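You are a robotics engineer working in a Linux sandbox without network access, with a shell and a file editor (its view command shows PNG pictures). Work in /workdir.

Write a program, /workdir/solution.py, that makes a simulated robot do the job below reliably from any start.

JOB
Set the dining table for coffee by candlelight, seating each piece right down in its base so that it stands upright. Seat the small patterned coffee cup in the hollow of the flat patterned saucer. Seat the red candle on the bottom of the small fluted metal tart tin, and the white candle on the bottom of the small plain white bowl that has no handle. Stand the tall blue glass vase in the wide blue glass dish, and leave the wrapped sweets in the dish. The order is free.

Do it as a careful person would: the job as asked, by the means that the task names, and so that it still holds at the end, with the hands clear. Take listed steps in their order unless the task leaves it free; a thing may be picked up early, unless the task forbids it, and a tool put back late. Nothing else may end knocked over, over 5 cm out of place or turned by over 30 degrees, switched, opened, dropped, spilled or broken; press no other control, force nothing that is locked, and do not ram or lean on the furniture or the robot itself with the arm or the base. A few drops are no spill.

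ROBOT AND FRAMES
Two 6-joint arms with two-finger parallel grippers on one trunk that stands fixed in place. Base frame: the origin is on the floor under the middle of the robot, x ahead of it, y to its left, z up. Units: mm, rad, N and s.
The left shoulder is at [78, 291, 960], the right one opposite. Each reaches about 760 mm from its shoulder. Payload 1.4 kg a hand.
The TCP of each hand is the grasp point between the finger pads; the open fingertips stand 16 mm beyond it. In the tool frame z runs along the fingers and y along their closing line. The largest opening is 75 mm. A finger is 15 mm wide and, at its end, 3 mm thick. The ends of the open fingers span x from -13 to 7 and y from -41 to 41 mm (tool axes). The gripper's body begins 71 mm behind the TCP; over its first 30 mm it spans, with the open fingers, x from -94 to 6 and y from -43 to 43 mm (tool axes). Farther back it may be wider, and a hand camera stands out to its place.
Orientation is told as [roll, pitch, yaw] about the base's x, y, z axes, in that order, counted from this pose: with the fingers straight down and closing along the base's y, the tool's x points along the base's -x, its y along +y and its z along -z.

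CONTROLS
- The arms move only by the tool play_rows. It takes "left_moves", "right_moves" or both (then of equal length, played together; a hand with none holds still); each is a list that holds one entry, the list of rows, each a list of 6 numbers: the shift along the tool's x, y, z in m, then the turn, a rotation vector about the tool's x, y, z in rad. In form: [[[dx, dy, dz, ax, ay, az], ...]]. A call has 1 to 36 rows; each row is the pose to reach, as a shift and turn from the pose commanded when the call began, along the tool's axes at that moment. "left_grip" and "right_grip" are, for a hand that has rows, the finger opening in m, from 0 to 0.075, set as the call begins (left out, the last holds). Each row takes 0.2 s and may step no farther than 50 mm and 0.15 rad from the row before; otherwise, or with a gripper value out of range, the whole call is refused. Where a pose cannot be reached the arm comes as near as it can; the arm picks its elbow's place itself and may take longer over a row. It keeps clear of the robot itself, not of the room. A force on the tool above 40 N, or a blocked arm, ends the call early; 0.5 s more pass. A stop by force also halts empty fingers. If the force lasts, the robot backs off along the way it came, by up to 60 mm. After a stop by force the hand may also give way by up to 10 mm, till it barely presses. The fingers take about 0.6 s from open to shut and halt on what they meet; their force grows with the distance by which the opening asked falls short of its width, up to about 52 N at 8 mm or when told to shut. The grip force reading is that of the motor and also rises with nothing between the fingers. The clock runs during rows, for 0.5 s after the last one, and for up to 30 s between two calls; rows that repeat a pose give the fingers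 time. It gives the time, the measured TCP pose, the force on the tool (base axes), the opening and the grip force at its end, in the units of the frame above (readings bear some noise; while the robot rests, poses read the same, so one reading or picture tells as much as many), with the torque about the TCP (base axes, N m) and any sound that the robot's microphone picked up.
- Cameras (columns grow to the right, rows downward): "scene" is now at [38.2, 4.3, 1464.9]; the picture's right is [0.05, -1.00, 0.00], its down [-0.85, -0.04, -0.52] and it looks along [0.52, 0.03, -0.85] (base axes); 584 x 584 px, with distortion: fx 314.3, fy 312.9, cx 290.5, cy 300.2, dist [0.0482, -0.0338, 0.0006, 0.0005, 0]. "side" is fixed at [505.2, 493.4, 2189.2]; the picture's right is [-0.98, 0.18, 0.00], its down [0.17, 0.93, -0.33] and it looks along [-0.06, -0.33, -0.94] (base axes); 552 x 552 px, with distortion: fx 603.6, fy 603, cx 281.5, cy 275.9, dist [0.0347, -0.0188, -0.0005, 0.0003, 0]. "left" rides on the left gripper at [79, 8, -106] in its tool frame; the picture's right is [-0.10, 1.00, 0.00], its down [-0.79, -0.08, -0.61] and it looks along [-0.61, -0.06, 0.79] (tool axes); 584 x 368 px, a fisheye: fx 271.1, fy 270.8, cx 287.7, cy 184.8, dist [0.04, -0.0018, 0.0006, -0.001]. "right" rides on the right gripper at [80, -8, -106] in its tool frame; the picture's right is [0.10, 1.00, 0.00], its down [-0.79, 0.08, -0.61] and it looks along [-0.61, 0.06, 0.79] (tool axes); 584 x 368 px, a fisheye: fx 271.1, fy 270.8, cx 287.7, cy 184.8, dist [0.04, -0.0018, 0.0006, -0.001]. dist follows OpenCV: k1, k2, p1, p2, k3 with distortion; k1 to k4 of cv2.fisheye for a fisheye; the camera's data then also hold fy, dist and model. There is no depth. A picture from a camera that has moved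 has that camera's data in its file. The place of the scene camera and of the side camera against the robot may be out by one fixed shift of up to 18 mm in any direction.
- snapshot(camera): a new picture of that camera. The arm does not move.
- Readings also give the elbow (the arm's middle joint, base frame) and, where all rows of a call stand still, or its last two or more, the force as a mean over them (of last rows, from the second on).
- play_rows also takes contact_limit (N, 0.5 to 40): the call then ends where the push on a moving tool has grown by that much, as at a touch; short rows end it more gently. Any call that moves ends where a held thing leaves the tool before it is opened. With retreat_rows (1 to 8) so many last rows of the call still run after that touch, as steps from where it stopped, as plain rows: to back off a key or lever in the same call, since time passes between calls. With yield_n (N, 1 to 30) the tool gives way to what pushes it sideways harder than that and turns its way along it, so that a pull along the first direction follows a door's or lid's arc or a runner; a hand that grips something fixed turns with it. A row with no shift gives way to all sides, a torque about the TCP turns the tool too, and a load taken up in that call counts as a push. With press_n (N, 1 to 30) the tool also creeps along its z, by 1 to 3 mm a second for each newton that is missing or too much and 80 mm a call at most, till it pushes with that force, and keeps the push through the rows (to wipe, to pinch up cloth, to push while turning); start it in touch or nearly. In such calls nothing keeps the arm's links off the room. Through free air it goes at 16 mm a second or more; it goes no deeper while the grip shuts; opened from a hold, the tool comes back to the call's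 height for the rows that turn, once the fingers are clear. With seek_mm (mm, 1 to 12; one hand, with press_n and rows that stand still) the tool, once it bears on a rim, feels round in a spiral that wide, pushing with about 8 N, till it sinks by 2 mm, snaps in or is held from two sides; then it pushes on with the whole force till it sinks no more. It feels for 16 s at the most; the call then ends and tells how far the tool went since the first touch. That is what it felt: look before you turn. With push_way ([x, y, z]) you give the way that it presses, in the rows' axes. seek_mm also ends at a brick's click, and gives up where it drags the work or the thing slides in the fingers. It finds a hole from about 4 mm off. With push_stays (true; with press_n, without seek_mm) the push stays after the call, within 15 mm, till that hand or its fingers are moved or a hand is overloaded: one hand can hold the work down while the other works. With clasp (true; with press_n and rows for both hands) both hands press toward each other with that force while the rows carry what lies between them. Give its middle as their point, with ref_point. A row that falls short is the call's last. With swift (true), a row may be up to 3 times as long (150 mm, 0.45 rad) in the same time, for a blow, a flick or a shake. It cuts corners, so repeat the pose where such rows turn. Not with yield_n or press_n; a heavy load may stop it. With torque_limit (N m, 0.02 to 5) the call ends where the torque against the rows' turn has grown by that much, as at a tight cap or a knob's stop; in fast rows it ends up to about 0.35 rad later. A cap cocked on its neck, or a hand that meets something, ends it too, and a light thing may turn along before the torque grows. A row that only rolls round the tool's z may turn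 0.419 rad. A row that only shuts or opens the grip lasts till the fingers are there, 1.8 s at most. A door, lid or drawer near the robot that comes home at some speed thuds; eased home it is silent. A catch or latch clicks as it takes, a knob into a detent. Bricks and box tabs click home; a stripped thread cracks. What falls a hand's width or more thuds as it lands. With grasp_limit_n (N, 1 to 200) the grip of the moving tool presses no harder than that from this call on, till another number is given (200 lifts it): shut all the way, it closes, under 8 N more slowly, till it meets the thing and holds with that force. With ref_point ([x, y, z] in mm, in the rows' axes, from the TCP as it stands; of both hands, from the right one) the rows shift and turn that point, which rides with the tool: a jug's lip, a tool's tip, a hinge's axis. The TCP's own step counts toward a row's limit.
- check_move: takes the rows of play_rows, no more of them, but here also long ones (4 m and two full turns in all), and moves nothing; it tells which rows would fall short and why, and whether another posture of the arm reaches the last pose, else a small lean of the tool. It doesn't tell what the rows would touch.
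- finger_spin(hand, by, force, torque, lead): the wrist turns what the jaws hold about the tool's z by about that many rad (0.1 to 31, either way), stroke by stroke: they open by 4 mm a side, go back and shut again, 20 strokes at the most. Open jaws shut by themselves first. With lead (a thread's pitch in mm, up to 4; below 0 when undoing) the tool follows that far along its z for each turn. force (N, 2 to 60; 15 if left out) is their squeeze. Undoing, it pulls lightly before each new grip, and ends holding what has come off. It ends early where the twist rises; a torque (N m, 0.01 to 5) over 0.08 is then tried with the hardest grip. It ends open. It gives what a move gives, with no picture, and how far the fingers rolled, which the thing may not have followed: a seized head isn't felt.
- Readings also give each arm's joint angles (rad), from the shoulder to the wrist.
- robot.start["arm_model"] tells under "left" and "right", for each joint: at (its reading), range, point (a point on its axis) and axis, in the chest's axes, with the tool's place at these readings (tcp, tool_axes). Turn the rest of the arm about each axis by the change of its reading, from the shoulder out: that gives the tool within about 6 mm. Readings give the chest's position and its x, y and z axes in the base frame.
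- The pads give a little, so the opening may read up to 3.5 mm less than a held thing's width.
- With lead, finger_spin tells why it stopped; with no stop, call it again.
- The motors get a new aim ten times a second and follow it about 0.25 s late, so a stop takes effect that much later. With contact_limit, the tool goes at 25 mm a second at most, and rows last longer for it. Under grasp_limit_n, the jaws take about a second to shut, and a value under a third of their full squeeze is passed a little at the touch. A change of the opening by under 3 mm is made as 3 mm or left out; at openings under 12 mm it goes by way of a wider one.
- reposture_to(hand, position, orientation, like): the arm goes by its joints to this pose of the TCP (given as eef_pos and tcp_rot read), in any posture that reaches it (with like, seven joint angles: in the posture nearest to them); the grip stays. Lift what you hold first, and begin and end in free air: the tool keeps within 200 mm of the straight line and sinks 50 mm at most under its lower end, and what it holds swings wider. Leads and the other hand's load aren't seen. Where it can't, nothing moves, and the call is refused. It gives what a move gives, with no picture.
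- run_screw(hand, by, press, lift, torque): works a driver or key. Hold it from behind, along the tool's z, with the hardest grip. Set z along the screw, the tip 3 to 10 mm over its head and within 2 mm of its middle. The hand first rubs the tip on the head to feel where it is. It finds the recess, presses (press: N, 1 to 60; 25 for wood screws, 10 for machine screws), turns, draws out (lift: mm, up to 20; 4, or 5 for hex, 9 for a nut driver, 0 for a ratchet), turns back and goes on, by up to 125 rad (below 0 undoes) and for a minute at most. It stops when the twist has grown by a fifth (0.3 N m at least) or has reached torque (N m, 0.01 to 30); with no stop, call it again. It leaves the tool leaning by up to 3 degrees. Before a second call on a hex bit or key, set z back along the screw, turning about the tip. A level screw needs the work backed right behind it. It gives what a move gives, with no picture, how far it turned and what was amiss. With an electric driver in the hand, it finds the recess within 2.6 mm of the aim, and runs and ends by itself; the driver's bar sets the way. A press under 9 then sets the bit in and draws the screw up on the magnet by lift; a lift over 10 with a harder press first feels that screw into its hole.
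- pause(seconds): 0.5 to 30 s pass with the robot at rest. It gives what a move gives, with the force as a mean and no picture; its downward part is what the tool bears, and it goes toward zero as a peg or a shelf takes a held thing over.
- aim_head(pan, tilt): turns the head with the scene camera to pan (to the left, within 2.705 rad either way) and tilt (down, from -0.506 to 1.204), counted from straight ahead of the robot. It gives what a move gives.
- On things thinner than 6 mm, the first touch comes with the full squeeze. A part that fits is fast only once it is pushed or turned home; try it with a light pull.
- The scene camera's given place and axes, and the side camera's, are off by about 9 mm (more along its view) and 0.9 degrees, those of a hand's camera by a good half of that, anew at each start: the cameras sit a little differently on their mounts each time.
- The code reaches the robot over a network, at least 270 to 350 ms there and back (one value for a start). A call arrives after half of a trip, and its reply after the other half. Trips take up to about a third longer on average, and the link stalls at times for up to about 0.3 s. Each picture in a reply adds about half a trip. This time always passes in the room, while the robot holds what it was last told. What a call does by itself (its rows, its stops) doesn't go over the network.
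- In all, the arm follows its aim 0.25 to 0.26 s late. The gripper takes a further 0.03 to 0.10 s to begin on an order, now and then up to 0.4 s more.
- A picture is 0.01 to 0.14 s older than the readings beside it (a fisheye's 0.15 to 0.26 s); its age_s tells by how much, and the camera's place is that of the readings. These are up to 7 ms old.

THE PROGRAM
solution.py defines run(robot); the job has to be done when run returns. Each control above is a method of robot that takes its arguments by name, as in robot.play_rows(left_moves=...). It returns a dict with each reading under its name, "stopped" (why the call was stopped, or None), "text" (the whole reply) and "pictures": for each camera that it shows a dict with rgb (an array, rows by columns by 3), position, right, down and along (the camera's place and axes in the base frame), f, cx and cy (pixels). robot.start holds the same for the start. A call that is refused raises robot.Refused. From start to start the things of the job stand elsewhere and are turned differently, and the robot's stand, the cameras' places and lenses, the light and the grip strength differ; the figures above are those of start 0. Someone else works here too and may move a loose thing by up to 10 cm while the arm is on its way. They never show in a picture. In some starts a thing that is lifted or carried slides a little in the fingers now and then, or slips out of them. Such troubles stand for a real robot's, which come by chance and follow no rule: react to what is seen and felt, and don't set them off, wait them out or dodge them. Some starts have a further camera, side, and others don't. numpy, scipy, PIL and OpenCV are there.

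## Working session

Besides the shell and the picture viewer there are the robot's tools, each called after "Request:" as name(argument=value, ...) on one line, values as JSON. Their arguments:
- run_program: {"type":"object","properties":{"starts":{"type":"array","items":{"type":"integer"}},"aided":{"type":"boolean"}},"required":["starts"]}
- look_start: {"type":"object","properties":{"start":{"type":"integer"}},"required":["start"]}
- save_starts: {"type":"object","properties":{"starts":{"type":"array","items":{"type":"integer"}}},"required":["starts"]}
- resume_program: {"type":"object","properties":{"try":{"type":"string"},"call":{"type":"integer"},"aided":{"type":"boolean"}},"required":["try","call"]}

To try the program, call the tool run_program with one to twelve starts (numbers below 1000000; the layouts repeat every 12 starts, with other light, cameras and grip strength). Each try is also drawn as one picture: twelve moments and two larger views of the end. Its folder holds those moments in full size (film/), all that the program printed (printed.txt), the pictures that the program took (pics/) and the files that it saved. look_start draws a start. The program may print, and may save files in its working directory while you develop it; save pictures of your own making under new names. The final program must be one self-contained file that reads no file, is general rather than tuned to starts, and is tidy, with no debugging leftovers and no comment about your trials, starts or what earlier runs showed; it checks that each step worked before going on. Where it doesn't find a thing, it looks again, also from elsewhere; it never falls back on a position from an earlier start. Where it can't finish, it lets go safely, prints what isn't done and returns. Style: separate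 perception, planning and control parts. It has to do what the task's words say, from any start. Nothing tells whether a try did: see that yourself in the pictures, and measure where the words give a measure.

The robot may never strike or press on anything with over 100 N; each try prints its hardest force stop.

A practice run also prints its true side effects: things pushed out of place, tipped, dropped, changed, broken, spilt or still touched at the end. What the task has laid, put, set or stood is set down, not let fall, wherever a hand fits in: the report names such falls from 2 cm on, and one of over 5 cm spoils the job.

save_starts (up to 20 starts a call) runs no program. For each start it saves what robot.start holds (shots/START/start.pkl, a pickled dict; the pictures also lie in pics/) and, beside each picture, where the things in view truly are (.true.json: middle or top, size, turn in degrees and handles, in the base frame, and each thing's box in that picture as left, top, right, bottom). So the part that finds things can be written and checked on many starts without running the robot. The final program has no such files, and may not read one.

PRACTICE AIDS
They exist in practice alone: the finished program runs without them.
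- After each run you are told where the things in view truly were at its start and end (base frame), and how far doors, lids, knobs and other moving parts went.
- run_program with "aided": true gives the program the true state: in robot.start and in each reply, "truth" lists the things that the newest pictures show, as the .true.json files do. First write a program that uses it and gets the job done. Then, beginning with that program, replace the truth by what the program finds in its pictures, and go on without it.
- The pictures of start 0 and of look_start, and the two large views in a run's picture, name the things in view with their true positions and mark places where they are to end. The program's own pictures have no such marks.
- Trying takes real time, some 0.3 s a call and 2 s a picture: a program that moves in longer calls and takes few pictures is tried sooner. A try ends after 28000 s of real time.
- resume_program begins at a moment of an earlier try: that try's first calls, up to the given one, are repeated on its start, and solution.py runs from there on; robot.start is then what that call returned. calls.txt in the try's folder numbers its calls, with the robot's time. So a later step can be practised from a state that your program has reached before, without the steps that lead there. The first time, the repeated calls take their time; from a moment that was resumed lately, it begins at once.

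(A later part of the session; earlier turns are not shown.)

```bash
cd /workdir; cat src/c_survey.py src/d_lookout.py
```

```text
# ======================================================================================
# Perception: all pictures together
# ======================================================================================

ARM_ERRORS = [0.04] * 6 + [0.02] * 3 + [3.0] * 3        # joint offsets, sag under gravity, shift of the shoulder
ARM_WOBBLE = np.array([1.5, 1.5, 2, 4, 4, 4]) / 1000    # what these leave unexplained in one posture
SCENE_ERRORS = [12.0] * 3 + [0.015] * 3
SCENE_WOBBLE = np.array([0.3] * 3 + [0.0005] * 3)
ON_TABLE = (60, 60, 0.3, 0.003, 0.003, 0.003)           # how free a thing is to differ from its first pose
NUDGED = (3, 3, 0.3, 0.003, 0.003, 0.003)
SET_DOWN = (5, 5, 2, 0.06, 0.06, 0.06)


class Unknown:
    """Numbers that the survey adjusts; sigma tells how far from zero they are likely to be."""

    def __init__(self, sigma):
        self.sigma = np.array(sigma, float)
        self.value = np.zeros(len(self.sigma))


class Mark:
    """A thing for as long as it stays put."""

    def __init__(self, name, pose, freedom):
        self.name, self.first, self.drift = name, pose, Unknown(freedom)
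        self.confirmed = False      # whether it has shown beyond doubt
        self.misses = 0             # in how many pictures in a row it should have shown and did not

    @property
    def pose(self):
        return self.first.moved(self.drift.value, SHAPES[self.name].middle)


class TrueArm:
    """An arm as it truly is, which is some degrees from how its motors read."""

    def __init__(self, side, chain):
        self.side, self.chain = side, chain
        self.errors = Unknown(ARM_ERRORS)
        self.mount = None           # the camera's place and axes in tool axes
        self.last_shot = None

    def offset_rates(self, q):
        """How the joint offsets and the sag terms add to the joint angles."""
        tcp, _, points, axes = self.chain.forward(q)
        weight = (points[..., 4:5, :] + tcp[..., None, :]) / 2
        levers = (np.cross(weight - points, -UP) * axes).sum(-1) / 400
        return np.concatenate([np.eye(6) + 0 * levers[..., None], levers[..., None] * np.eye(6)[:, 1:4]], -1)

    def offsets(self, q):
        offsets = self.offset_rates(q) @ self.errors.value[:9]
        if self.last_shot is not None:
            nearness = np.exp(-np.square((q - self.last_shot.q) / 0.4).sum(-1, keepdims=True))
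            offsets = offsets + nearness * self.last_shot.wobble.value
        return offsets

    def pose(self, q):
        """The true TCP, tool axes and joint places for read joint angles."""
        tcp, frame, points, _ = self.chain.forward(q + self.offsets(q))
        return tcp + self.errors.value[9:], frame, points

    def reading_for(self, tcp, frame, seed=None):
        """The joint angles to be read with the tool truly at these poses, and whether they exist."""
        true, met = self.chain.inverse(tcp - self.errors.value[9:], frame, seed)
        q = true - self.offsets(true)
        return true - self.offsets(q), met


class Shot:
    """One picture in the survey: what it shows and where its camera was."""

    def __init__(self, errors, wobble):
        self.errors, self.wobble, self.sightings = errors, Unknown(wobble), []


class SceneShot(Shot):
    def __init__(self, errors, picture, looseness):
        super().__init__(errors, looseness * SCENE_WOBBLE)
        self.eye, self.frame = picture.eye, picture.frame

    def camera(self):
        """The camera's place and axes, and how they shift and turn with errors and wobble."""
        error = self.errors.value + self.wobble.value
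        return self.eye + error[:3], turn(error[3:]) @ self.frame, np.hstack([np.eye(6), np.eye(6)])


class HandShot(Shot):
    def __init__(self, arm, q, looseness):
        super().__init__(arm.errors, looseness * ARM_WOBBLE)
        self.arm, self.q, self.offset_rates = arm, q, arm.offset_rates(q)

    def camera(self):
        true = self.q + self.offset_rates @ self.errors.value[:9] + self.wobble.value
        tcp, frame, points, axes = self.arm.chain.forward(true)
        eye = tcp + frame @ self.arm.mount[0]
        rates = np.c_[np.cross(axes, eye - points), axes].T
        rates = np.hstack([rates @ self.offset_rates, np.eye(6, 3), rates])
        return eye + self.errors.value[9:], frame @ self.arm.mount[1], rates


def softened(fit):
    """A fit's normal equations, allowing for errors in the shapes that no picture averages out."""
    damping = np.linalg.inv(np.eye(6) + fit.normal @ spread_of(0.3, 0.3, 0.015))
    normal = damping @ fit.normal
    return (normal + normal.T) / 2, damping @ fit.pull


def view_rates(mark, eye, rates):
    """How a mark shifts and turns against a camera with the shot's errors, its wobble and the mark's drift."""
    lever = np.eye(6)
    lever[:3, 3:] = -skew(mark.pose.at(SHAPES[mark.name].middle) - eye)
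    return np.hstack([-lever @ rates, np.eye(6)])


class Sighting:
    """A mark as one picture shows it, kept in the camera's axes."""

    def __init__(self, mark, fit, picture):
        normal, pull = softened(fit)
        root = np.linalg.cholesky(normal + np.linalg.inv(spread_of(300, 300, 3)))
        self.mark, self.seen = mark, fit.pose.within(picture.eye, picture.frame)
        self.root, self.target = root.T @ turned_twice(picture.frame), np.linalg.solve(root, pull)

    def miss(self, eye, frame):
        """The disagreement with the survey, in units of this sighting's own uncertainty."""
        step = self.mark.pose.within(eye, frame).step_from(self.seen, SHAPES[self.mark.name].middle)
        return self.root @ step - self.target


class Survey:
    """Adjusts the places of the things and the errors of arms and cameras to all sightings."""

    def __init__(self):
        self.scene_errors = Unknown(SCENE_ERRORS)
        self.marks, self.shots = {}, []
        self._columns, self._covariance = {}, None

    @property
    def things(self):
        return {name: mark.pose for name, mark in self.marks.items()}

    def place(self, name, pose, freedom=ON_TABLE):
        self.marks[name] = Mark(name, pose, freedom)
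        return self.marks[name]

    def all_marks(self):
        """The marks of now and of earlier."""
        return [*self.marks.values(), *(sighting.mark for shot in self.shots for sighting in shot.sightings)]

    def _columns_of(self, shot, mark):
        return np.concatenate([self._columns[unknown] for unknown in (shot.errors, shot.wobble, mark.drift)])

    def solve(self, rounds=4):
        unknowns = [unknown for shot in self.shots for unknown in (shot.errors, shot.wobble)]
        unknowns = list(dict.fromkeys(unknowns + [mark.drift for mark in self.all_marks()]))
        ends = np.cumsum([len(unknown.sigma) for unknown in unknowns])
        self._columns = dict(zip(unknowns, np.split(np.arange(ends[-1]), ends[:-1])))
        stiffness = np.concatenate([unknown.sigma for unknown in unknowns]) ** -2
        for leniency in 12 * 6.0 ** np.arange(rounds)[::-1]:
            values = np.concatenate([unknown.value for unknown in unknowns])
            normal, pull = np.diag(stiffness), -stiffness * values
            for shot in self.shots:
                eye, frame, rates = shot.camera()
                for sighting in shot.sightings:
                    miss = sighting.miss(eye, frame)
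                    rows = sighting.root @ turned_twice(frame.T) @ view_rates(sighting.mark, eye, rates)
                    weight = 1 / (1 + miss @ miss / (leniency if shot is self.shots[-1] else 12))
                    columns = self._columns_of(shot, sighting.mark)
                    normal[np.ix_(columns, columns)] += weight * rows.T @ rows
                    pull[columns] -= weight * rows.T @ miss
            self._covariance = np.linalg.inv(normal)
            values = values + self._covariance @ pull
            for unknown, columns in self._columns.items():
                unknown.value = values[columns]

    def spread(self, shot, mark):
        """Covariance of a mark's shift and turn against the camera of a shot."""
        eye, _, rates = shot.camera()
        rates, columns = view_rates(mark, eye, rates), self._columns_of(shot, mark)
        return rates @ self._covariance[np.ix_(columns, columns)] @ rates.T

    def doubt(self, shot, mark):
        """How far from its expected place a mark may well show in a shot, across the line of sight."""
        way = unit(mark.pose.at(SHAPES[mark.name].middle) - shot.camera()[0])
        across = np.eye(3) - np.outer(way, way)
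        return float(np.sqrt(np.linalg.eigvalsh(across @ self.spread(shot, mark)[:3, :3] @ across).max()))


# ======================================================================================
# Perception: looking
# ======================================================================================

SLIDES = range(-8, 33, 4)                                       # how a held piece may shift down its own axis
SWINGS = [0.14 * step for step in range(-5, 6) if step]         # and turn round the closing line
HEAD_AHEAD = (0.0, 0.9)                                         # pan and tilt
TABLE_TOP = np.array([640.0, 0.0]), (260, 620)                  # middle and half size of where things may stand
SURE = {"saucer": 0.28, "white candle": 0.33, "vase": 0.33, "cup": 0.42, "tin": 0.42, "red candle": 0.45,
        "bowl": 0.47, "dish": 0.5}                              # the outline score that leaves no doubt
VAGUE = 7.0                                                     # a thing's place in a view is in doubt from here on
LIKELY = 0.75                                                   # the share of it that will do where a thing is expected


class Held:
    """A piece in the fingers, with its pose in tool axes.

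    The first picture only tells how the piece looks as it was taken; what counts is a clear change from that.
    """

    def __init__(self, name, pose):
        self.name, self.pose = name, pose
        self._look, self._first_share = None, 0.0

    def _fit(self, picture, guess, others):
        along = np.r_[guess.axis, 0, 0, 0]
        return track(picture, self.name, guess, others, spread_of(1.5, 1.5, 0.02) + 100 * np.outer(along, along), 8)

    def _search(self, picture, tcp, frame, others, swings):
        """The best fit among all the poses that the piece may have slid and swung to."""
        leads = []
        for slide, swing in product(SLIDES, swings):
            pose = Pose(self._look.at(-slide), self._look.axis).carried(tcp, frame @ turn([0, swing, 0]))
            outline = Outline(picture, self.name, pose, others)
            if len(outline) >= 12:
                leads.append((outline.match_map(picture, 6).max(), pose))
        leads.sort(key=lambda lead: -lead[0])
        return max((self._fit(picture, pose, others) for _, pose in leads[:3]), key=score_of, default=None)

    def observe(self, picture, tcp, frame, others):
        """Follow the piece in a picture of the hand's own camera."""
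        picture = picture.clearest_for(self.name)
        fit = self._fit(picture, (self._look or self.pose).carried(tcp, frame), others)
        if fit is None or fit.share < 0.65 * self._first_share:
            return
        if self._look is None:
            self._look = fit.pose.within(tcp, frame) if fit.score > SURE[self.name] else self.pose
            self._first_share = fit.share
            return
        slid = self._search(picture, tcp, frame, others, [0])
        fit = slid if score_of(slid) > fit.score + 0.07 else fit
        if fit.score < 0.42 and self.name != "vase":
            swung = self._search(picture, tcp, frame, others, SWINGS)
            fit = swung if score_of(swung) > fit.score + 0.15 else fit
        look, middle = fit.pose.within(tcp, frame), SHAPES[self.name].middle
        change = look.step_from(self._look, middle)
        slide = change[:3] @ self.pose.axis
        if fit.score > 0.45 and abs(change[4]) > 0.1:
            self.pose, self._look = self.pose.moved(change, middle), look
        elif fit.score > 0.45 and not -4 < slide < 6:
            self.pose, self._look = Pose(self.pose.at(slide), self.pose.axis), look


class Lookout:
    """Takes pictures and keeps the survey up to date with them."""

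    def __init__(self, robot, arms):
        self.robot, self.arms, self.survey = robot, arms, Survey()
        self.handle_angles = np.radians(np.arange(0, 360, 5))
        self.handle_votes = {}
        self.overview = None
        self._head_turned = False
        self._given_mounts, self._finger_fits = {}, {side: [] for side in arms}
        for side, arm in arms.items():
            camera = Picture(robot.start["pictures"][side])
            tcp, frame, _, _ = arm.chain.forward(arm.q)
            arm.true.mount = self._given_mounts[side] = (camera.eye - tcp) @ frame, frame.T @ camera.frame

    @property
    def handle(self):
        """The direction of the cup's handle, or None."""
        votes = self.handle_votes.get(self.survey.marks.get("cup"))
        return None if votes is None else self.handle_angles[ndimage.gaussian_filter1d(votes, 1, mode="wrap").argmax()]

    def aim_head(self, pan, tilt):
        self.robot.aim_head(pan=pan, tilt=tilt)
        self._head_turned = (pan, tilt) != HEAD_AHEAD

    def look(self, camera, *wanted):
        """Take a picture; wanted things are searched for if they are not where they were. Returns what it shows."""
        picture = Picture(self.robot.snapshot(camera=camera)["pictures"][camera])
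        shot = self._scene_shot(picture) if camera == "scene" else self._hand_shot(picture, self.arms[camera])
        self.survey.shots.append(shot)
        self._adjust(picture, shot, rounds=1)
        self._block_arms(picture, camera)
        if camera != "scene" and (held := self.arms[camera].held):
            held.observe(picture, *self._tool_behind(picture, self.arms[camera]), self._others(picture, held.name))
        self._follow_marks(picture, shot)
        missing = [name for name in wanted if self._is_missing(picture, shot, name)]
        self._find(picture, shot, missing)
        seen = {sighting.mark.name for sighting in shot.sightings}
        for name, mark in list(self.survey.marks.items()):
            mark.misses = 0 if name in seen else mark.misses + (name in missing)
            if mark.misses >= 2:
                del self.survey.marks[name]
        if "cup" in seen and "cup" in self.survey.marks:
            self._vote_on_handle(picture)
        if camera == "scene":
            self.overview = picture
        elif shot.sightings:
            self.arms[camera].true.last_shot = shot
        return seen

    def calibrated(self, side):
        errors = self.arms[side].true.errors
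        return sum(len(shot.sightings) for shot in self.survey.shots if shot.errors is errors) >= 4

    def is_bare(self, foot, radius):
        """Whether the last scene picture shows nothing but cloth around this place."""
        points = foot + np.vstack([share * radius * heading(np.arange(25) / 4) for share in (0.3, 0.6, 1.0)])
        pixels = self.overview.project(points)
        seen = self.overview.shows(pixels) & unhidden(self.overview, points, self.survey.things)
        colours = self.overview.sample(pixels)[seen] / self.overview.cloth
        foreign = (colours.min(1) < 0.6 * colours.max(1)) | (colours.max(1) < 0.4)
        return seen.mean() > 0.6 and foreign.sum() <= 1

    def _scene_shot(self, picture):
        return SceneShot(self.survey.scene_errors, picture, 15 if self._head_turned else 1)

    def _hand_shot(self, picture, arm):
        eye, axes = self._given_mounts[arm.side]
        frame = picture.frame @ axes.T
        arm.read_pose(picture.eye - frame @ eye, frame)
        if arm.held is None and len(self._finger_fits[arm.side]) < 4:
            self._calibrate_mount(picture, arm)
        return HandShot(arm.true, arm.q, 4 if arm.friction.weight > HEAVY else 1)

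    def _calibrate_mount(self, picture, arm):
        picture.eye, picture.frame = self._given_mounts[arm.side]
        quality = fit_fingers(picture, arm.width)
        if quality > 0.25:
            fits = self._finger_fits[arm.side]
            fits.append((picture.eye, picture.frame))
            arm.true.mount = np.median([eye for eye, _ in fits], 0), orthonormal(np.median([f for _, f in fits], 0))

    def _adjust(self, picture, shot, rounds=4):
        self.survey.solve(rounds)
        picture.eye, picture.frame, _ = shot.camera()

    def _block_arms(self, picture, camera):
        for side, arm in self.arms.items():
            if side == camera:
                block_gripper(picture, *self._tool_behind(picture, arm), arm.width)
            else:
                picture.block_spheres(*arm_spheres(side, arm.width, *arm.true.pose(arm.q)))

    @staticmethod
    def _tool_behind(picture, arm):
        """The TCP and tool axes of the hand whose camera took the picture."""
        frame = picture.frame @ arm.true.mount[1].T
        return picture.eye - frame @ arm.true.mount[0], frame

    def _tool_in(self, picture, arm):
        tcp, frame, _ = arm.true.pose(arm.q)
        own = np.linalg.norm(picture.eye - tcp - frame @ arm.true.mount[0]) < 50
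        return self._tool_behind(picture, arm) if own else (tcp, frame)

    def _others(self, picture, name):
        """The poses of all things but one, those in the hands included."""
        things = self.survey.things
        for arm in self.arms.values():
            if arm.held:
                things[arm.held.name] = arm.held.pose.carried(*self._tool_in(picture, arm))
        things.pop(name, None)
        return things

    def _follow_marks(self, picture, shot):
        """Sight the marks where they are expected, and renew those that are off.

        Of those whose place in the picture is in doubt, only the plainest is taken at a time.
        """
        for _ in range(6):
            doubts = {mark: self.survey.doubt(shot, mark) for mark in self.survey.marks.values()}
            fits = {mark: fit for mark in doubts if (fit := self._track(picture, shot, mark, doubts[mark]))}
            vague = sorted((mark for mark in fits if doubts[mark] > VAGUE), key=lambda m: fits[m].score / SURE[m.name])
            shot.sightings = [Sighting(mark, fit, picture) for mark, fit in fits.items() if mark not in vague[:-1]]
            feet = {mark: picture.project(mark.pose.foot) for mark in fits}
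            self._adjust(picture, shot)
            if not vague and all(np.linalg.norm(picture.project(m.pose.foot) - feet[m]) < 4 for m in fits):
                break
        for sighting in list(shot.sightings):
            mark, sure = sighting.mark, fits[sighting.mark].score > SURE[sighting.mark.name]
            if np.linalg.norm(sighting.miss(picture.eye, picture.frame)) < 5:
                mark.confirmed |= sure
            elif sure and fits[mark].share > 0.45:
                sighting.mark = self._mark(mark.name, sighting.seen.carried(picture.eye, picture.frame))
                self._adjust(picture, shot)
            else:
                shot.sightings.remove(sighting)

    def _mark(self, name, pose):
        """Note a thing that has shown at a new place, on the table or in its base."""
        base = self.survey.things.get(BASE_OF.get(name))
        if base and gap(pose.foot, base.foot) < 0.6 * SHAPES[BASE_OF[name]].radius:
            mark = self.survey.place(name, Pose(np.r_[pose.foot[:2], seat_in(BASE_OF[name], base).foot[2]]), SET_DOWN)
        else:
            mark = self.survey.place(name, Pose(np.r_[pose.foot[:2], TABLE]))
        mark.confirmed = True
        return mark

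    def _track(self, picture, shot, mark, doubt):
        name, others = mark.name, self._others(picture, mark.name)
        reach = int(np.clip(3 * doubt / picture.mm_per_pixel(mark.pose.at(SHAPES[name].middle)) + 3, 4, 80))
        spread = self.survey.spread(shot, mark) + spread_of(1.5, 1.5, 0.015)
        fit = track(picture.clearest_for(name), name, mark.pose, others, spread, reach)
        if score_of(fit) < LIKELY * SURE[name] or fit.share < 0.3:
            return None
        return fit if doubt < VAGUE or looks_like(picture, name, fit.pose, others) else None

    def _is_missing(self, picture, shot, name):
        """Whether a thing is unknown, or should show plainly and does not."""
        if any(arm.held and arm.held.name == name for arm in self.arms.values()):
            return False
        mark = self.survey.marks.get(name)
        return mark is None or (all(sighting.mark is not mark for sighting in shot.sightings)
                                and Outline(picture, name, mark.pose, self._others(picture, name)).share > 0.4)

    def _find(self, picture, shot, names):
        """Search for these things and give each the place that suits it best."""
        places, scores = [], {}
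        for name in names:
            others = {other: pose for other, pose in self._others(picture, name).items() if other not in names}
            area = (self.survey.marks[name].pose.foot, (130, 130)) if name in self.survey.marks else TABLE_TOP
            fits = search(picture, name, Pose(TABLE * UP), others, *area, spread_of(15, 6, 0.03))
            if base := others.get(BASE_OF.get(name)):
                seated = track(picture, name, seat_in(BASE_OF[name], base), others, np.diag(np.square(SET_DOWN)), 6)
                fits += [seated] if seated and seated.score > 1.15 * SURE[name] else []
            for fit in sorted(fits, key=lambda fit: fit.score):
                if fit.score > SURE[name]:
                    same = [i for i, foot in enumerate(places) if gap(foot, fit.pose.foot) < 40]
                    places += [] if same else [fit.pose.foot]
                    scores[name, same[0] if same else len(places) - 1] = fit
        table = [[scores[name, i].score if (name, i) in scores else 0 for i in range(len(places))] for name in names]
        if places:
            for row, i in zip(*linear_sum_assignment(table, maximize=True)):
                if fit := scores.get((names[row], i)):
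                    shot.sightings.append(Sighting(self._mark(names[row], fit.pose), fit, picture))
            self._adjust(picture, shot)

    def _vote_on_handle(self, picture):
        mark = self.survey.marks["cup"]
        votes = handle_evidence(picture, mark.pose, self.handle_angles) / picture.mm_per_pixel(mark.pose.foot) ** 0.5
        self.handle_votes[mark] = self.handle_votes.get(mark, 0) + votes
```

```bash
cd /workdir; cat src/e_plan.py src/f_control.py
```

```text
# ======================================================================================
# Planning
# ======================================================================================

@dataclass(frozen=True)
class Grip:
    """How a piece is taken and let go. A stand-off is (up, back) from the grasp."""
    holds: tuple                # (slant of the fingers in degrees, height of the TCP on the piece), the handiest first
    width: float
    weight: float
    force: float
    release: float              # the opening that lets go
    stand_offs: tuple           # where the hand stops to look on its way in; it leaves the same way
    berth: float                # how wide of other things it is carried
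    aim: float                  # how well the piece is centred before it goes down
    tolerance: float            # how far off centre it may end


FROM_ABOVE, FROM_THE_SIDE = ((80, 35), (42, 8)), ((25, 190), (20, 120), (10, 60))
CANDLE_GRIP = Grip(tuple((slant, 34) for slant in (22, 14, 6, 30, 36, 42, 46, 50, 53)) + ((56, 36), (59, 38), (62, 40)),
                   width=40, weight=0.6, force=25, release=51, stand_offs=FROM_ABOVE, berth=11, aim=1.4, tolerance=5)
GRIPS = {
    "vase": Grip(((80, 158), (73, 158), (85, 163), (90, 168), (95, 172)),
                 width=42, weight=6, force=45, release=WIDE_OPEN, stand_offs=FROM_THE_SIDE, berth=22, aim=4,
                 tolerance=18),
    "red candle": CANDLE_GRIP,
    "white candle": CANDLE_GRIP,
    "cup": Grip(tuple((slant, 39) for slant in (22, 14, 6, 30, 38, 45, 52, 58)),
                width=55, weight=0.9, force=22, release=WIDE_OPEN, stand_offs=FROM_ABOVE, berth=12, aim=1.7,
                tolerance=7),
}
SIDE_YAWS = np.radians([0, 10, -10, 20, -20, 30, -30, 42, -42, 55, -55, 70, -70])
EASY_REACH = 752                # from the axis of an arm's first joint
MAP_BELOW = 150                 # a distance map begins this far below the thing's foot


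@lru_cache
def distance_map(name):
    """The signed distance from a thing over height and radius, in steps of 1 mm."""
    shape = SHAPES[name]
    z, r = np.mgrid[-MAP_BELOW:400, 0:330]
    outside = np.interp(z, *np.array(shape.profile).T)
    solid = (z >= 0) & (z <= shape.height) & (r <= outside)
    if shape.seat is not None:
        solid &= (z <= shape.seat) | (r > outside - 3)
    if shape is CANDLE:
        solid |= (z >= 0) & (z <= shape.height + 9) & (r <= 1)
    return ndimage.distance_transform_edt(~solid) - ndimage.distance_transform_edt(solid)


def distance_to(name, pose, points):
    local, table = (points - pose.foot) @ pose.frame, distance_map(name)
    rows = np.clip(local[..., 2] + MAP_BELOW + 0.5, 0, table.shape[0] - 1).astype(int)
    return table[rows, np.minimum(np.hypot(local[..., 0], local[..., 1]) + 0.5, table.shape[1] - 1).astype(int)]


def surface_points(name, pose):
    ring = heading(np.arange(16) * np.pi / 8)
    return np.vstack([ring * r + z * UP for z, r in SHAPES[name].profile]) @ pose.frame.T + pose.foot


def grasp_at(slant, height):
    """A piece's pose in tool axes when it is held at that height with that slant."""
    axis = UP @ tool_frame(0, np.radians(slant))
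    return Pose(-height * axis, axis)


def tool_for(grasp, target, yaw, stand_off=(0, 0)):
    """TCP and tool axes that bring a piece, held as grasp says, to the target; yaw may be an array."""
    across = unit(np.array([0, 1, 0]) - grasp.axis[1] * grasp.axis)
    level = np.array([np.cross(across, grasp.axis), across, grasp.axis])
    frame = target.frame @ turn(np.multiply.outer(yaw, UP)) @ level
    return stood_off(target.foot - frame @ grasp.foot, frame, stand_off), frame


def stood_off(tcp, frame, stand_off):
    up, back = stand_off
    return tcp + up * UP - back * unit(np.cross(frame[..., 1], UP))


def lift_over(name, base=None):
    """The stand-off at which a piece waits over its place: above the rim, if its base is a narrow one."""
    narrow = base and SHAPES[base].radius < SHAPES[name].radius + 50
    return GRIPS[name].berth + (SHAPES[base].height - SHAPES[base].seat + 2 if narrow else 6), 0


def straight(start, end, spacing=10):
    """Poses along the straight way between two tool poses."""
    twist = turn_of(end[1] @ start[1].T)
    length = max(np.linalg.norm(end[0] - start[0]), 250 * np.linalg.norm(twist))
    share = np.linspace(0, 1, 2 + int(length / spacing))[:, None]
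    return start[0] + share * (end[0] - start[0]), turn(share * twist) @ start[1]


def joint_margin(chain, q):
    """How far the joints are from their stops, and the elbow from being stretched."""
    return np.minimum(q - chain.limits[:, 0] - [0, 0, 0.1, 0, 0, 0], chain.limits[:, 1] - q).min(-1)


@dataclass
class Plan:
    """Which hand takes a piece how, and where it puts it: in its base, or at a spot on the way there."""
    name: str
    side: str
    grasp: Pose
    yaw: float
    spot: Pose = None


class Planner:
    """Finds grasps, places and routes that are in reach and clear of the things."""

    def __init__(self, lookout, arms):
        self.lookout, self.survey, self.arms = lookout, lookout.survey, arms

    def room(self, arm, q, opening, things, held=None):
        """For each posture, how far each part of the arm and of what it holds is from the table and the things."""
        tcp, frame, joints = arm.true.pose(q)
        centres, radii = arm_spheres(arm.side, opening, tcp, frame, joints)
        if held:
            points = surface_points(held.name, held.pose)
            centres = np.concatenate([centres, points @ np.swapaxes(frame, -1, -2) + tcp[..., None, :]], -2)
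            radii = np.r_[radii, np.zeros(len(points))]
        room = centres[..., 2] - TABLE
        for name, pose in things.items():
            room = np.minimum(room, distance_to(name, pose, centres))
        cup, handle = self.survey.marks.get("cup"), self.lookout.handle
        if handle is not None and "cup" in things and gap(things["cup"].foot, cup.pose.foot) < 1:
            for swing in (-0.15, 0.15):
                for height in (24, 38):
                    ball = cup.pose.at(height) + 40 * heading(handle + swing)
                    room = np.minimum(room, np.linalg.norm(centres - ball, axis=-1) - 10)
        return room - radii

    def best_yaw(self, arm, name, grasp, target, opening, lift, least_room=1.5):
        """The cost and the yaw of the best way to have a piece at the target; the cost is inf if there is none."""
        yaw = azimuth(target.foot - arm.chain.pivot) + SIDE_YAWS
        poses = [tool_for(grasp, target, yaw, off) for off in (lift, (0, 0), *GRIPS[name].stand_offs)]
        q, met = arm.true.reading_for(*(np.array(part) for part in zip(*poses)))
        margin = np.where(met, joint_margin(arm.chain, q), -1).min(0)
        usable = margin > 0.03
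        if not usable.any():
            return np.inf, 0.0
        room = self.room(arm, q[1:, usable], opening, {**self.survey.things, name: target}).min(0)
        cost = (np.square(SIDE_YAWS[usable]) + 2 * np.exp(-margin[usable] / 0.12) + 0.5 * np.exp(-room / 6).sum(-1)
                + np.where(room.min(-1) > least_room, 0, np.inf))
        return cost.min(), yaw[usable][cost.argmin()]

    def seat(self, name):
        """Where a piece is to stand in its base: in the middle, or a little short of it at the end of the reach."""
        middle = seat_in(BASE_OF[name], self.survey.things[BASE_OF[name]]).foot
        way = min(((middle - arm.chain.pivot) * [1, 1, 0] for arm in self.arms.values()), key=np.linalg.norm)
        return Pose(middle - unit(way) * np.clip(np.linalg.norm(way) - EASY_REACH, 0, 0.6 * GRIPS[name].tolerance))

    def _costs(self, name, target, opening, lift):
        """best_yaw for each hand and hold."""
        return {(side, hold): self.best_yaw(arm, name, grasp_at(*hold), target, opening, lift)
                for side, arm in self.arms.items() for hold in GRIPS[name].holds}

    def yaw_to_put(self, arm, target, base):
        """The yaw with which to set the held piece down, where the fingers may just graze its base; or None."""
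        name = arm.held.name
        cost, yaw = self.best_yaw(arm, name, arm.held.pose, target, GRIPS[name].release, lift_over(name, base), -3)
        return yaw if cost < np.inf else None

    def plan(self, name):
        """How to get a piece to its base, or nearer to it; None if there is no way."""
        grip, base, things = GRIPS[name], BASE_OF[name], self.survey.things
        picks = self._costs(name, things[name], WIDE_OPEN, lift_over(name))
        seats = self._costs(name, self.seat(name), grip.release, lift_over(name, base))

        def cheapest(first, second):
            return min((first[way][0] + second[way][0] + 0.15 * grip.holds.index(way[1]), way) for way in first)

        (cost, way), spot = cheapest(picks, seats), None
        if cost == np.inf and min(picks.values())[0] < np.inf and min(seats.values())[0] < np.inf:
            for rank, place in enumerate(self.free_spots(name, np.array([500, 0]), 16)):
                stops = self._costs(name, place, WIDE_OPEN, lift_over(name))
                (there, first_way), (onward, _) = cheapest(picks, stops), cheapest(stops, seats)
                if there + onward + 0.1 * rank < cost:
                    cost, way, spot = there + onward + 0.1 * rank, first_way, place
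        return Plan(name, way[0], grasp_at(*way[1]), picks[way][1], spot) if cost < np.inf else None

    def free_spots(self, name, near, count):
        """Places on bare cloth among the things where a piece could stand, the nearest to near first."""
        shape, things = SHAPES[name], self.survey.things
        table = cv2.convexHull(np.vstack([mark.pose.foot + SHAPES[mark.name].profile[0][1] * heading(np.arange(12) / 2)
                                          for mark in self.survey.all_marks()])[:, :2].astype(np.float32))
        body = surface_points(name, Pose(np.zeros(3)))
        spots = []
        for foot in sorted((np.array([x, y, TABLE]) for x in range(380, 800, 20) for y in range(-600, 601, 20)),
                           key=lambda foot: gap(foot, near)):
            if (cv2.pointPolygonTest(table, (foot[0], foot[1]), True) > shape.profile[0][1] - 10
                    and all(gap(foot, spot.foot) > 30 for spot in spots)
                    and all(distance_to(other, pose, body + foot).min() > 14
                            and gap(foot, pose.foot) > SHAPES[other].radius + 10
                            for other, pose in things.items() if other != name)
                    and self.lookout.is_bare(foot, shape.radius)):
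                spots.append(Pose(foot))
                if len(spots) == count:
                    break
        return spots

    def path(self, arm, start, end, seed):
        """The postures along a straight way, and whether the arm can take them all."""
        q, met = arm.true.reading_for(*straight(start, end), seed)
        return q, met.all() and joint_margin(arm.chain, q[1:]).min() > -0.05

    def route(self, arm, goal):
        """The shortest clear path to a tool pose, rising and drawing back at either end as need be."""
        start, things = arm.pose, self.survey.things
        opening = arm.width

        def tightest(q):
            return self.room(arm, q, opening, things, arm.held).min()

        def exits(pose, seed):
            found = []
            for up, back in product((0, 25, 55, 100, 170, 250), (0, 60, 130, 220)):
                via = stood_off(*pose, (up, back)), pose[1]
                q, possible = self.path(arm, pose, via, seed)
                if possible or up == back == 0:
                    found.append((via, q, tightest(q), np.hypot(up, back)))
            return found

        end, _ = arm.true.reading_for(*goal)
        wanted = min(GRIPS[arm.held.name].berth if arm.held else 22, tightest(arm.q) - 2, tightest(end) - 2)
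        pairs = sorted(product(exits(start, arm.q), exits(goal, end)),
                       key=lambda pair: pair[0][3] + pair[1][3] + np.linalg.norm(pair[0][0][0] - pair[1][0][0]))
        best, best_room = None, -np.inf
        for (first, out, out_room, _), (last, back, back_room, _) in pairs:
            if min(out_room, back_room) > best_room:
                between, possible = self.path(arm, first, last, (out[-1] + back[-1]) / 2)
                room = min(out_room, back_room, tightest(between)) if possible else -np.inf
                if room > best_room:
                    best, best_room = np.vstack([arm.q, out[1:], between[1:], back[-2::-1]]), room
                if room >= wanted:
                    break
        if best_room < min(wanted, 3):
            raise Trouble(f"the {arm.side} hand has no clear route")
        return best


# ======================================================================================
# Control
# ======================================================================================

DEAD_BAND = np.array([4, 13, 13, 11, 5, 4]) / 1000      # how far each joint trails its command, at a guess
GIVE = np.array([8.3, 8.3, 8.5, 63, 63, 63]) / 1e6      # how far each joint yields, for each N mm that it bears
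DRAG = 1.4 / 1e6                                        # and how much its dead band grows with that
HEAVY = 3.0                                             # N
MOST_ROWS = 36
FREE, LADEN, CAREFUL, GENTLE = 28, 18, 9, 3             # paces, in mm a row


class Friction:
    """Learns how each joint trails its command: by a steady lag, and by a further one against the motion.

    The robot never tells its commanded pose, so the error of the one reckoned here is learnt along with them.
    """

    def __init__(self, chain):
        self.chain, self.weight = chain, 0.0
        self.steady, self.opposing = np.zeros(6), DEAD_BAND.copy()
        self._doubt = np.diag(np.square(np.r_[0.7 * DEAD_BAND, DEAD_BAND / 3, [2] * 3, [0.006] * 3]))

    def carrying(self, weight):
        """A copy of this model for as long as the hand bears that weight."""
        model = deepcopy(self)
        model.weight = weight
        model.unsettle(steady=0.15 + 0.1 * weight, opposing=0.03 * weight)
        return model

    def torques(self, q):
        tcp, _, points, axes = self.chain.forward(q)
        return (np.cross(tcp - points, -self.weight * UP) * axes).sum(-1)

    def lag(self, q, directions):
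        torques = self.torques(q)
        return self.steady - GIVE * torques + directions * (self.opposing + DRAG * np.abs(torques))

    def unsettle(self, steady=0.0, opposing=0.0, command=0.0):
        """Allow for a change: in the lags by these shares of the dead band, in the commanded pose by so many mm."""
        self._doubt += np.diag(np.square(np.r_[steady * DEAD_BAND, opposing * DEAD_BAND,
                                               [command] * 3, [command / 300] * 3]))

    def learn(self, q, directions, command, command_rates):
        """Take in where a command has left the joints; returns the shift and turn that the command is off by."""
        moved = directions != 0
        terms = np.hstack([np.eye(6), np.diag(directions), -command_rates])[moved]
        gain = self._doubt @ terms.T @ np.linalg.inv(terms @ self._doubt @ terms.T + 0.001 ** 2 * np.eye(len(terms)))
        step = gain @ (command - q - self.lag(q, directions))[moved]
        self._doubt -= gain @ terms @ self._doubt
        self.steady = np.clip(self.steady + step[:6], -0.05, 0.05)
        self.opposing = np.clip(self.opposing + step[6:12], 0.1 * DEAD_BAND, 3 * DEAD_BAND)
        return step[12:]


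class Arm:
    """One arm with its hand. Postures are joint angles as read; poses are true ones."""

    def __init__(self, robot, side):
        start = robot.start
        self.robot, self.side = robot, side
        self.chain = Chain(start["arm_model"][side], start["chest position"], start["chest axes"])
        self.true = TrueArm(side, self.chain)
        self.friction = self._unladen = Friction(self.chain)
        self.held = None
        self._read(start)
        self._command = self.q

    @property
    def pose(self):
        return self.true.pose(self.q)[:2]

    @property
    def held_pose(self):
        return self.held.pose.carried(*self.pose)

    def read_pose(self, tcp, frame):
        self.q, _ = self.chain.inverse(tcp, frame, self.q)

    def _read(self, reply):
        self.q = np.array(reply[f"{self.side}_joint angles"])[self.chain.joints]
        frame = Rotation.from_euler("xyz", reply[f"{self.side}_tcp_rot"]).as_matrix() @ FINGERS_DOWN
        self.read_pose(reply[f"{self.side}_eef_pos"], frame)
        self.width = reply[f"{self.side}_width"]

    def _play(self, commands, opening=None, **options):
        """Send commanded postures as rows; tells whether all were in reach, and raises Trouble at a stop."""
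        tcp, frame, _, _ = self.chain.forward(np.vstack([self._command, commands]))
        rows = np.c_[(tcp[1:] - tcp[0]) @ frame[0] / 1000, turn_of(frame[0].T @ frame[1:])]
        options[f"{self.side}_moves"] = [rows.tolist()]
        if opening is not None:
            options[f"{self.side}_grip"] = opening / 1000
        try:
            reply = self.robot.play_rows(**options)
        except self.robot.Refused as refusal:
            raise Trouble(f"the {self.side} arm refused to move: {refusal}") from refusal
        self._read(reply)
        self._command = commands[-1]
        lost = self.held is not None and self.width < GRIPS[self.held.name].width - 12
        if lost:
            self.held, self.friction = None, self._unladen
        whole = not reply["stopped"] and not any("out of reach" in key for key in reply)
        if not whole:
            self._command = self._resting(self.q)
            for model in {self.friction, self._unladen}:
                model.unsettle(command=8)
        if lost:
            raise Trouble("it has slipped out of the fingers")
        if reply["stopped"]:
            raise Trouble(f"the {self.side} arm stopped: {reply['stopped']}")
        return whole

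    def _resting(self, q):
        """The command that just keeps the joints from sinking under what the hand bears."""
        return q + self.friction.lag(q, 0.7 * np.clip(self.friction.torques(q) / 800, -1, 1))

    def _distances(self, path):
        """The length of each step of a path, with turns counted as lengths."""
        tcp, frame, _, _ = self.chain.forward(path)
        turns = np.linalg.norm(turn_of(np.swapaxes(frame[:-1], 1, 2) @ frame[1:]), axis=1)
        return np.maximum(np.linalg.norm(np.diff(tcp, axis=0), axis=1), 320 * turns)

    def _ramp(self, start, end, longest):
        return list(np.linspace(start, end, 2 + int(self._distances(np.array([start, end]))[0] / longest))[1:])

    def follow(self, path, pace, touching=False):
        """Take the joints along a path, easing in and out; touching: it may end against something."""
        steps = np.maximum(self._distances(path), 220 * np.abs(np.diff(path, axis=0)).max(1)) + 1e-6
        along = np.r_[0, np.cumsum(steps)]
        count, heavy = int(along[-1] / pace) + 3, self.friction.weight > HEAVY
        at, directions, commands = self.q, np.zeros(6), [self._command]
        speeds = np.minimum(np.minimum(np.arange(count), np.arange(count)[::-1]) + 1, 3)
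        stations = np.cumsum(speeds) / speeds.sum() * along[-1]
        for q in np.array([np.interp(stations, along, angles) for angles in path.T]).T:
            moving = np.abs(q - at) > 0.0006
            directions = np.where(moving, np.sign(q - at), directions)
            at = np.where(moving, q, at)
            command = np.where(directions != 0, at + self.friction.lag(at, directions), commands[-1])
            if heavy:
                command = np.where(directions != 0, command, self._resting(at))
            commands += self._ramp(commands[-1], command, 28 if heavy else 44)
        farthest = commands[-1]
        lifting = directions * self.friction.torques(at) < -400
        if heavy and lifting.any():
            # A call that ends with the tool far below its command counts as blocked, so let friction bear its share.
            commands += [farthest] * 2 + self._ramp(farthest, np.where(lifting, self._resting(at), farthest), 44)
        if len(commands) > MOST_ROWS + 1:
            half = int(np.clip(np.searchsorted(along, along[-1] / 2), 1, len(path) - 2))
            self.follow(path[:half + 1], pace)
            return self.follow(np.vstack([self.q, path[half + 1:]]), pace, touching)
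        whole = self._play(np.array(commands[1:]))
        self.friction.unsettle(steady=0.03 + along[-1] / 900, opposing=0.02 + along[-1] / 1500)
        if whole and not touching:
            self._learn(directions, farthest)

    def _learn(self, directions, farthest):
        tcp, frame, points, axes = self.chain.forward(self._command)
        centre = self.chain.tcp
        rates = np.linalg.inv(np.c_[np.cross(axes, centre - points), axes].T)
        error = self.friction.learn(self.q, directions, farthest, rates)
        twist = turn(error[3:])
        self._command, _ = self.chain.inverse(centre + error[:3] + twist @ (tcp - centre), twist @ frame, self._command)

    def reach(self, goal, pace=CAREFUL, within=np.inf, touching=False):
        """Go straight to a tool pose, and on until the TCP is within so many mm of it (twice that in height)."""
        for _ in range(3):
            path, met = self.true.reading_for(*straight(self.pose, goal), self.q)
            if np.linalg.norm(self.true.pose(path[-1])[0] - goal[0]) > 8 and not met[-1]:
                raise Trouble(f"the {self.side} hand cannot reach there")
            self.follow(np.vstack([self.q, path[1:]]), pace, touching)
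            if np.linalg.norm((self.pose[0] - goal[0]) * [1, 1, 0.5]) <= within:
                break

    def shut(self, force):
        self._play(np.array([self._command] * 8), 0, grasp_limit_n=force)

    def take_up(self, held):
        """From now on the hand bears this piece."""
        self.held, self.friction = held, self._unladen.carrying(GRIPS[held.name].weight)

    def let_go(self, opening):
        """Hand the piece's weight over to what it stands on, stop pushing, and open the fingers."""
        self.friction = self._unladen
        self.friction.unsettle(steady=0.3, opposing=0.1)
        self._play(np.array(self._ramp(self._command, self._resting(self.q), 12)))
        self.open(opening)

    def open(self, opening):
        self.held, self.friction = None, self._unladen
        self._play(np.array([self._command] * 3), opening)
```

```bash
cd /workdir; cat src/g_job.py src/z_dev.py; cat dev/replay.py; ls runs | tail -30
```

```text
# ======================================================================================
# The job
# ======================================================================================

MOST_ATTEMPTS = 6               # for each piece
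SETBACKS = (Trouble, ValueError, cv2.error)
HOVER = 10                      # how high above its place a piece is centred


def park_pose(side):
    return np.array([240.0, 480 * SIDES[side], 1030]), tool_frame(0.7 * SIDES[side], 0.2)


def viewpoints(side):
    """Poses from which a hand's camera overlooks its half of the table."""
    sign = SIDES[side]
    return [(np.array([x, y * sign, z], float), tool_frame(yaw * sign, slant))
            for x, y, z, yaw, slant in ((390, 300, 1000, 0, 0.3), (420, 160, 1030, -0.3, 0.45),
                                        (400, 460, 1020, 0.1, 0.4))]


class Job:
    def __init__(self, robot):
        self.arms = {side: Arm(robot, side) for side in SIDES}
        self.lookout = Lookout(robot, self.arms)
        self.survey = self.lookout.survey
        self.planner = Planner(self.lookout, self.arms)
        self.ways_out = {}          # for a hand that is at a piece, the stand-offs by which it leaves

    def run(self):
        self.lookout.aim_head(*HEAD_AHEAD)
        attempts = dict.fromkeys(BASE_OF, 0)
        self.attempt("survey", self.take_stock)
        while todo := [name for name in BASE_OF if not self.is_seated(name) and attempts[name] < MOST_ATTEMPTS]:
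            name = min(todo, key=lambda piece: attempts[piece] // 2)
            attempts[name] += 1
            self.attempt(name, self.carry, name)
            for arm in self.arms.values():
                self.attempt(f"{arm.side} hand", self.come_free, arm)
            self.attempt("survey", self.take_stock)
        for name, base in BASE_OF.items():
            print(f"The {name} is {'' if self.is_seated(name) else 'NOT '}seated in the {base}.")

    @staticmethod
    def attempt(subject, step, *arguments):
        """Take a step and tell whether it worked."""
        try:
            step(*arguments)
        except SETBACKS as setback:
            print(f"{subject}: {setback}")
            return False
        return True

    def is_seated(self, name):
        marks, base = self.survey.marks, BASE_OF[name]
        if name not in marks or base not in marks or not marks[name].confirmed or marks[name].misses:
            return False
        piece, seat = marks[name].pose, seat_in(base, marks[base].pose)
        return (gap(piece.foot, seat.foot) < GRIPS[name].tolerance and piece.lean < 0.09
                and piece.foot[2] - seat.foot[2] < GRIPS[name].tolerance * 0.7)

    # ---- looking around ----

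    def take_stock(self):
        """Draw both hands back and look over the table."""
        for arm in self.arms.values():
            self.park(arm)
        covered = {base for name, base in BASE_OF.items() if self.is_seated(name)}
        self.lookout.look("scene", *(name for name in SHAPES if name not in covered))

    def calibrate(self, arm):
        """Have a hand's camera look at the known things, which tells how that arm truly lies."""
        for viewpoint in viewpoints(arm.side):
            if not self.lookout.calibrated(arm.side):
                self.travel(arm, viewpoint)
                self.lookout.look(arm.side)
        self.park(arm)
        if not self.lookout.calibrated(arm.side):
            raise Trouble(f"the {arm.side} hand's camera makes out too little")

    def look_for(self, names):
        """Look from more and more places until all these things are found."""
        def missing():
            return [name for name in names if name not in self.survey.marks]

        for pan in (0.35, -0.35):
            if missing():
                self.lookout.aim_head(pan, HEAD_AHEAD[1])
                self.lookout.look("scene", *missing())
                self.lookout.aim_head(*HEAD_AHEAD)
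        for arm in self.arms.values():
            for viewpoint in viewpoints(arm.side):
                if missing():
                    self.travel(arm, viewpoint)
                    self.lookout.look(arm.side, *missing())
                    self.park(arm)
        if missing():
            raise Trouble(f"not to be seen: {', '.join(missing())}")

    # ---- moving about ----

    def travel(self, arm, goal):
        arm.follow(self.planner.route(arm, goal), LADEN if arm.held else FREE)

    def park(self, arm):
        goal = park_pose(arm.side)
        if np.linalg.norm(arm.pose[0] - goal[0]) > 40:
            self.travel(arm, goal)

    def back_off(self, arm, *wanted):
        """Draw an open hand away from the piece that it is at, looking at it on the way."""
        tcp, frame = arm.pose
        for stand_off in self.ways_out.pop(arm.side, ()):
            arm.reach((stood_off(tcp, frame, stand_off), frame))
            if wanted:
                self.lookout.look(arm.side, *wanted)

    def come_free(self, arm):
        """Whatever has happened, set down what the hand still holds and get it clear."""
        if arm.held:
            for spot in self.planner.free_spots(arm.held.name, arm.held_pose.foot, 6):
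                if arm.held and self.planner.yaw_to_put(arm, spot, None) is not None:
                    self.attempt(arm.held.name, self.put, arm, spot)
        if arm.held:
            tcp, frame = arm.pose
            self.touch_down(arm, (tcp + (TABLE - arm.held_pose.foot[2]) * UP, frame))
            arm.let_go(WIDE_OPEN)
        if arm.side in self.ways_out:
            arm.open(WIDE_OPEN)
            self.back_off(arm)
        if arm.width < WIDE_OPEN - 3:
            arm.open(WIDE_OPEN)

    # ---- carrying a piece ----

    def carry(self, name):
        for arm in self.arms.values():
            self.calibrate(arm)
        self.look_for([name, BASE_OF[name]])
        plan = self.planner.plan(name)
        if plan is None:
            raise Trouble("no hand can take it to its base")
        if self.pick(self.arms[plan.side], plan):
            self.put(self.arms[plan.side], plan.spot)

    def pick(self, arm, plan):
        """Take a piece and lift it, unless a closer look shows it to be seated already."""
        name, grip = plan.name, GRIPS[plan.name]
        planned = self.survey.things[name]

        def goal(stand_off):
            return tool_for(plan.grasp, Pose(self.survey.things[name].foot), plan.yaw, stand_off)

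        def check():
            if name not in self.lookout.look(arm.side, name):
                raise Trouble("it is no longer where it was")
            if gap(self.survey.things[name].foot, planned.foot) > 20:
                raise Trouble("it has been moved")

        self.travel(arm, goal(grip.stand_offs[0]))
        check()
        if self.is_seated(name):
            return False
        for stand_off in grip.stand_offs[1:]:
            arm.reach(goal(stand_off), LADEN, within=5)
            check()
        self.ways_out[arm.side] = grip.stand_offs[::-1][:2]
        for _ in range(3):
            arm.reach(goal((0, 0)), within=2.5)
            check()
            if np.linalg.norm(arm.pose[0] - goal((0, 0))[0]) < 5:
                break
        else:
            raise Trouble("the hand does not get round it")
        arm.shut(grip.force)
        if not -5 < arm.width - grip.width < 5:
            raise Trouble(f"the fingers shut to {arm.width:.0f} mm")
        pose = self.survey.marks.pop(name).pose.within(*arm.pose)
        off_centre = pose.at(-plan.grasp.foot @ plan.grasp.axis)[1]
        arm.take_up(Held(name, Pose(pose.foot - [0, off_centre, 0], pose.axis)))
        self.look_at_held(arm)
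        tcp, frame = arm.pose
        arm.reach((tcp + (grip.berth + 10) * UP, frame), within=5)
        self.look_at_held(arm)
        return True

    def look_at_held(self, arm, base=None):
        """Look at the piece in the hand, and at its base: with the scene camera if the hand's own doesn't show that."""
        if base is None:
            self.lookout.look(arm.side)
        elif not any(base in self.lookout.look(camera, base) for camera in (arm.side, "scene")):
            raise Trouble(f"the {base} is not to be seen")

    @staticmethod
    def touch_down(arm, pose):
        """Lower the hand to a pose and beyond, until what it holds comes to rest."""
        tcp, frame = pose
        for depth in (6, 12, 20):
            arm.reach((tcp - depth * UP, frame), GENTLE, touching=True)
            if arm.pose[0][2] > tcp[2] - depth + 2.5:
                return

    def put(self, arm, spot):
        """Set the held piece down in its base, or else at the spot, and draw back."""
        held, grip = arm.held, GRIPS[arm.held.name]
        base = None if spot else BASE_OF[held.name]
        aim, tolerance = (grip.aim, grip.tolerance) if base else (6, 20)

        def target():
            return spot or self.planner.seat(held.name)

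        yaw, resting = None, False
        for step in range(12):
            pose, leeway = arm.held_pose, 1 + step / 6
            off, above = gap(pose.foot, target().foot), pose.foot[2] - target().foot[2]
            if resting and max(off, above) < 0.5 * tolerance * leeway:
                break
            resting = False
            if yaw is None or off > 10 + 2 * aim or pose.lean > 0.15:
                yaw = self.planner.yaw_to_put(arm, target(), base)
                if yaw is None:
                    raise Trouble("its place is out of reach")
                self.travel(arm, tool_for(held.pose, target(), yaw, lift_over(held.name, base)))
            elif off > aim * leeway or above > 1.8 * HOVER or pose.lean > 0.06 * leeway:
                arm.reach(tool_for(held.pose, target(), yaw, (HOVER, 0)), within=aim)
            else:
                self.touch_down(arm, tool_for(held.pose, target(), yaw))
                resting = True
            self.look_at_held(arm, base)
        else:
            raise Trouble("it does not settle in its place")
        arm.let_go(grip.release)
        if base:
            self.survey.place(base, self.survey.things[base], NUDGED)
        self.survey.place(held.name, Pose(np.r_[pose.foot[:2], target().foot[2]]), SET_DOWN if base else NUDGED)
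        self.back_off(arm, held.name)


def run(robot):
    Job(robot).run()


# ---- dev only ----
import pickle, time, traceback
class Rec:
    def __init__(s, robot):
        s.r = robot; s.start = robot.start; s.Refused = robot.Refused; s.log = [('start', {}, robot.start, '')]; s.t0 = time.time()
    def __getattr__(s, name):
        def call(**k):
            tag = '>'.join(f.name for f in traceback.extract_stack()[:-1] if f.name not in ('run', '<module>', '_play', 'main'))[-70:]
            if time.time() - s.t0 > REAL_LIMIT: raise SystemExit('dev time limit')
            r = getattr(s.r, name)(**k)
            r['_real'] = time.time() - s.t0
            if 'pictures' in r: r['pictures'].pop('side', None)
            s.log.append((name, k, r, tag))
            return r
        return call
REAL_LIMIT = 3600
_attempt = Job.attempt
def _traced(subject, step, *a):
    def go():
        try: step(*a)
        except Trouble: print('[%d]' % len(REC.log), end=' '); raise
        except Exception: traceback.print_exc(); raise
    return _attempt(subject, go)
Job.attempt = staticmethod(_traced)
_run = run
def run(robot):
    global REC
    REC = rec = Rec(robot); t = time.process_time()
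    try:
        DEV(rec)
    except SystemExit as e:
        print(e)
    finally:
        print('calls', len(rec.log), 'cpu %.0f real %.0f' % (time.process_time() - t, time.time() - rec.t0))
        pickle.dump(rec.log, open('log.pkl', 'wb'))
DEV = _run
"""replay.py run [first last]: runs the job against the recorded replies, with a trace"""
from lib import *
import sol,time
class End(BaseException): pass
class Replay:
    class Refused(Exception): pass
    def __init__(s,L): s.L=L; s.start=L[0][2]; s.i=0; s.stop=len(L)-1
    def __getattr__(s,name):
        def call(**k):
            if s.i>=s.stop: raise End('end')
            n,kk,r,t=s.L[s.i+1]
            if n!=name or k.get('camera')!=kk.get('camera'): raise End(f'diverged at {s.i+1}: {name} vs {n} {t}')
            s.i+=1; return r
        return call
def brief(th):
    o=[]
    for x in th or []:
        if 'centre' in x and 'sweet' not in x['name'] and 'book' not in x['name']: o.append((x['name'],tuple(x['centre']),x.get('tilt')))
    return o
def trace(d,first=0,last=None,pics=()):
    L=load(d); R=Replay(L); R.stop=min(last or 1e9,R.stop); job=Job(R); lk=spy(job); look=lk.look; ims=[];lab=[]; old={}
    def tlook(cam,*w):
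        seen=look(cam,*w); i=R.i
        ch=[]
        for n,c,t in brief(L[i][2].get('truth')):
            key=n+('L' if n=='votive candle' and c[1]>60 else '')
            if key in old and old[key]!=(c,t): ch.append('%s %s t%s'%(key[-7:],[int(v) for v in c],t))
            old[key]=(c,t)
        if i>=first:
            s='%d look %s %s'%(i,cam[0],''.join(sorted(n[0] if n!='dish' else 'D' for n in seen)))
            for n in w[:2] if len(w)<4 else ():
                if n in lk.survey.marks: p=lk.survey.things[n]; s+=' %s%s%s'%(n[:4],p.foot,' l%.1f'%np.degrees(p.lean) if p.lean>.01 else '')
            for a in job.arms.values():
                if a.held: p=a.held.pose.carried(*a.pose); s+=' held%s l%.1f in%s%s'%(p.foot,np.degrees(p.lean),a.held.pose.foot,'')
            print(s,'| TRUE' if ch else '',*ch)
        if i in pics: ims.append(overlay(lk.pic,lk._others(lk.pic,None))); lab.append(str(i))
        return seen
    lk.look=tlook
    for a in job.arms.values():
        def wrap(a):
            f=a.follow
            def follow(path,pace,touching=False):
                g=a.true.pose(path[-1])[0]
                try: f(path,pace,touching)
                finally:
                    r=L[R.i][2]
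                    if R.i>=first: print('%d %s %s to%s err%s w%.1f F%s'%(R.i,a.side[0],'T' if touching else '',g.round(),a.pose[0]-g,a.width,np.round(r.get(a.side+'_contact_force',0))))
            a.follow=follow
        wrap(a)
    try: job.run()
    except End as e: print(e)
    if ims: mont(ims,3,'../view/a.png',lab)
    return job
if __name__=='__main__':
    a=sys.argv; trace(a[1],*map(int,a[2:4]),pics=[int(v) for v in a[4:]])
004_start23
005_start0
005_start1
006_start1
007_start1
008_start1
009_start0
009_start1
009_start3
009_start4
010_start26
010_start27
010_start29
010_start30
010_start31
010_start32
010_start33
010_start34
011_start32
011_start35
011_start36
011_start37
011_start38
011_start39
011_start40
011_start41
011_start42
011_start43
011_start45
011_start47
```

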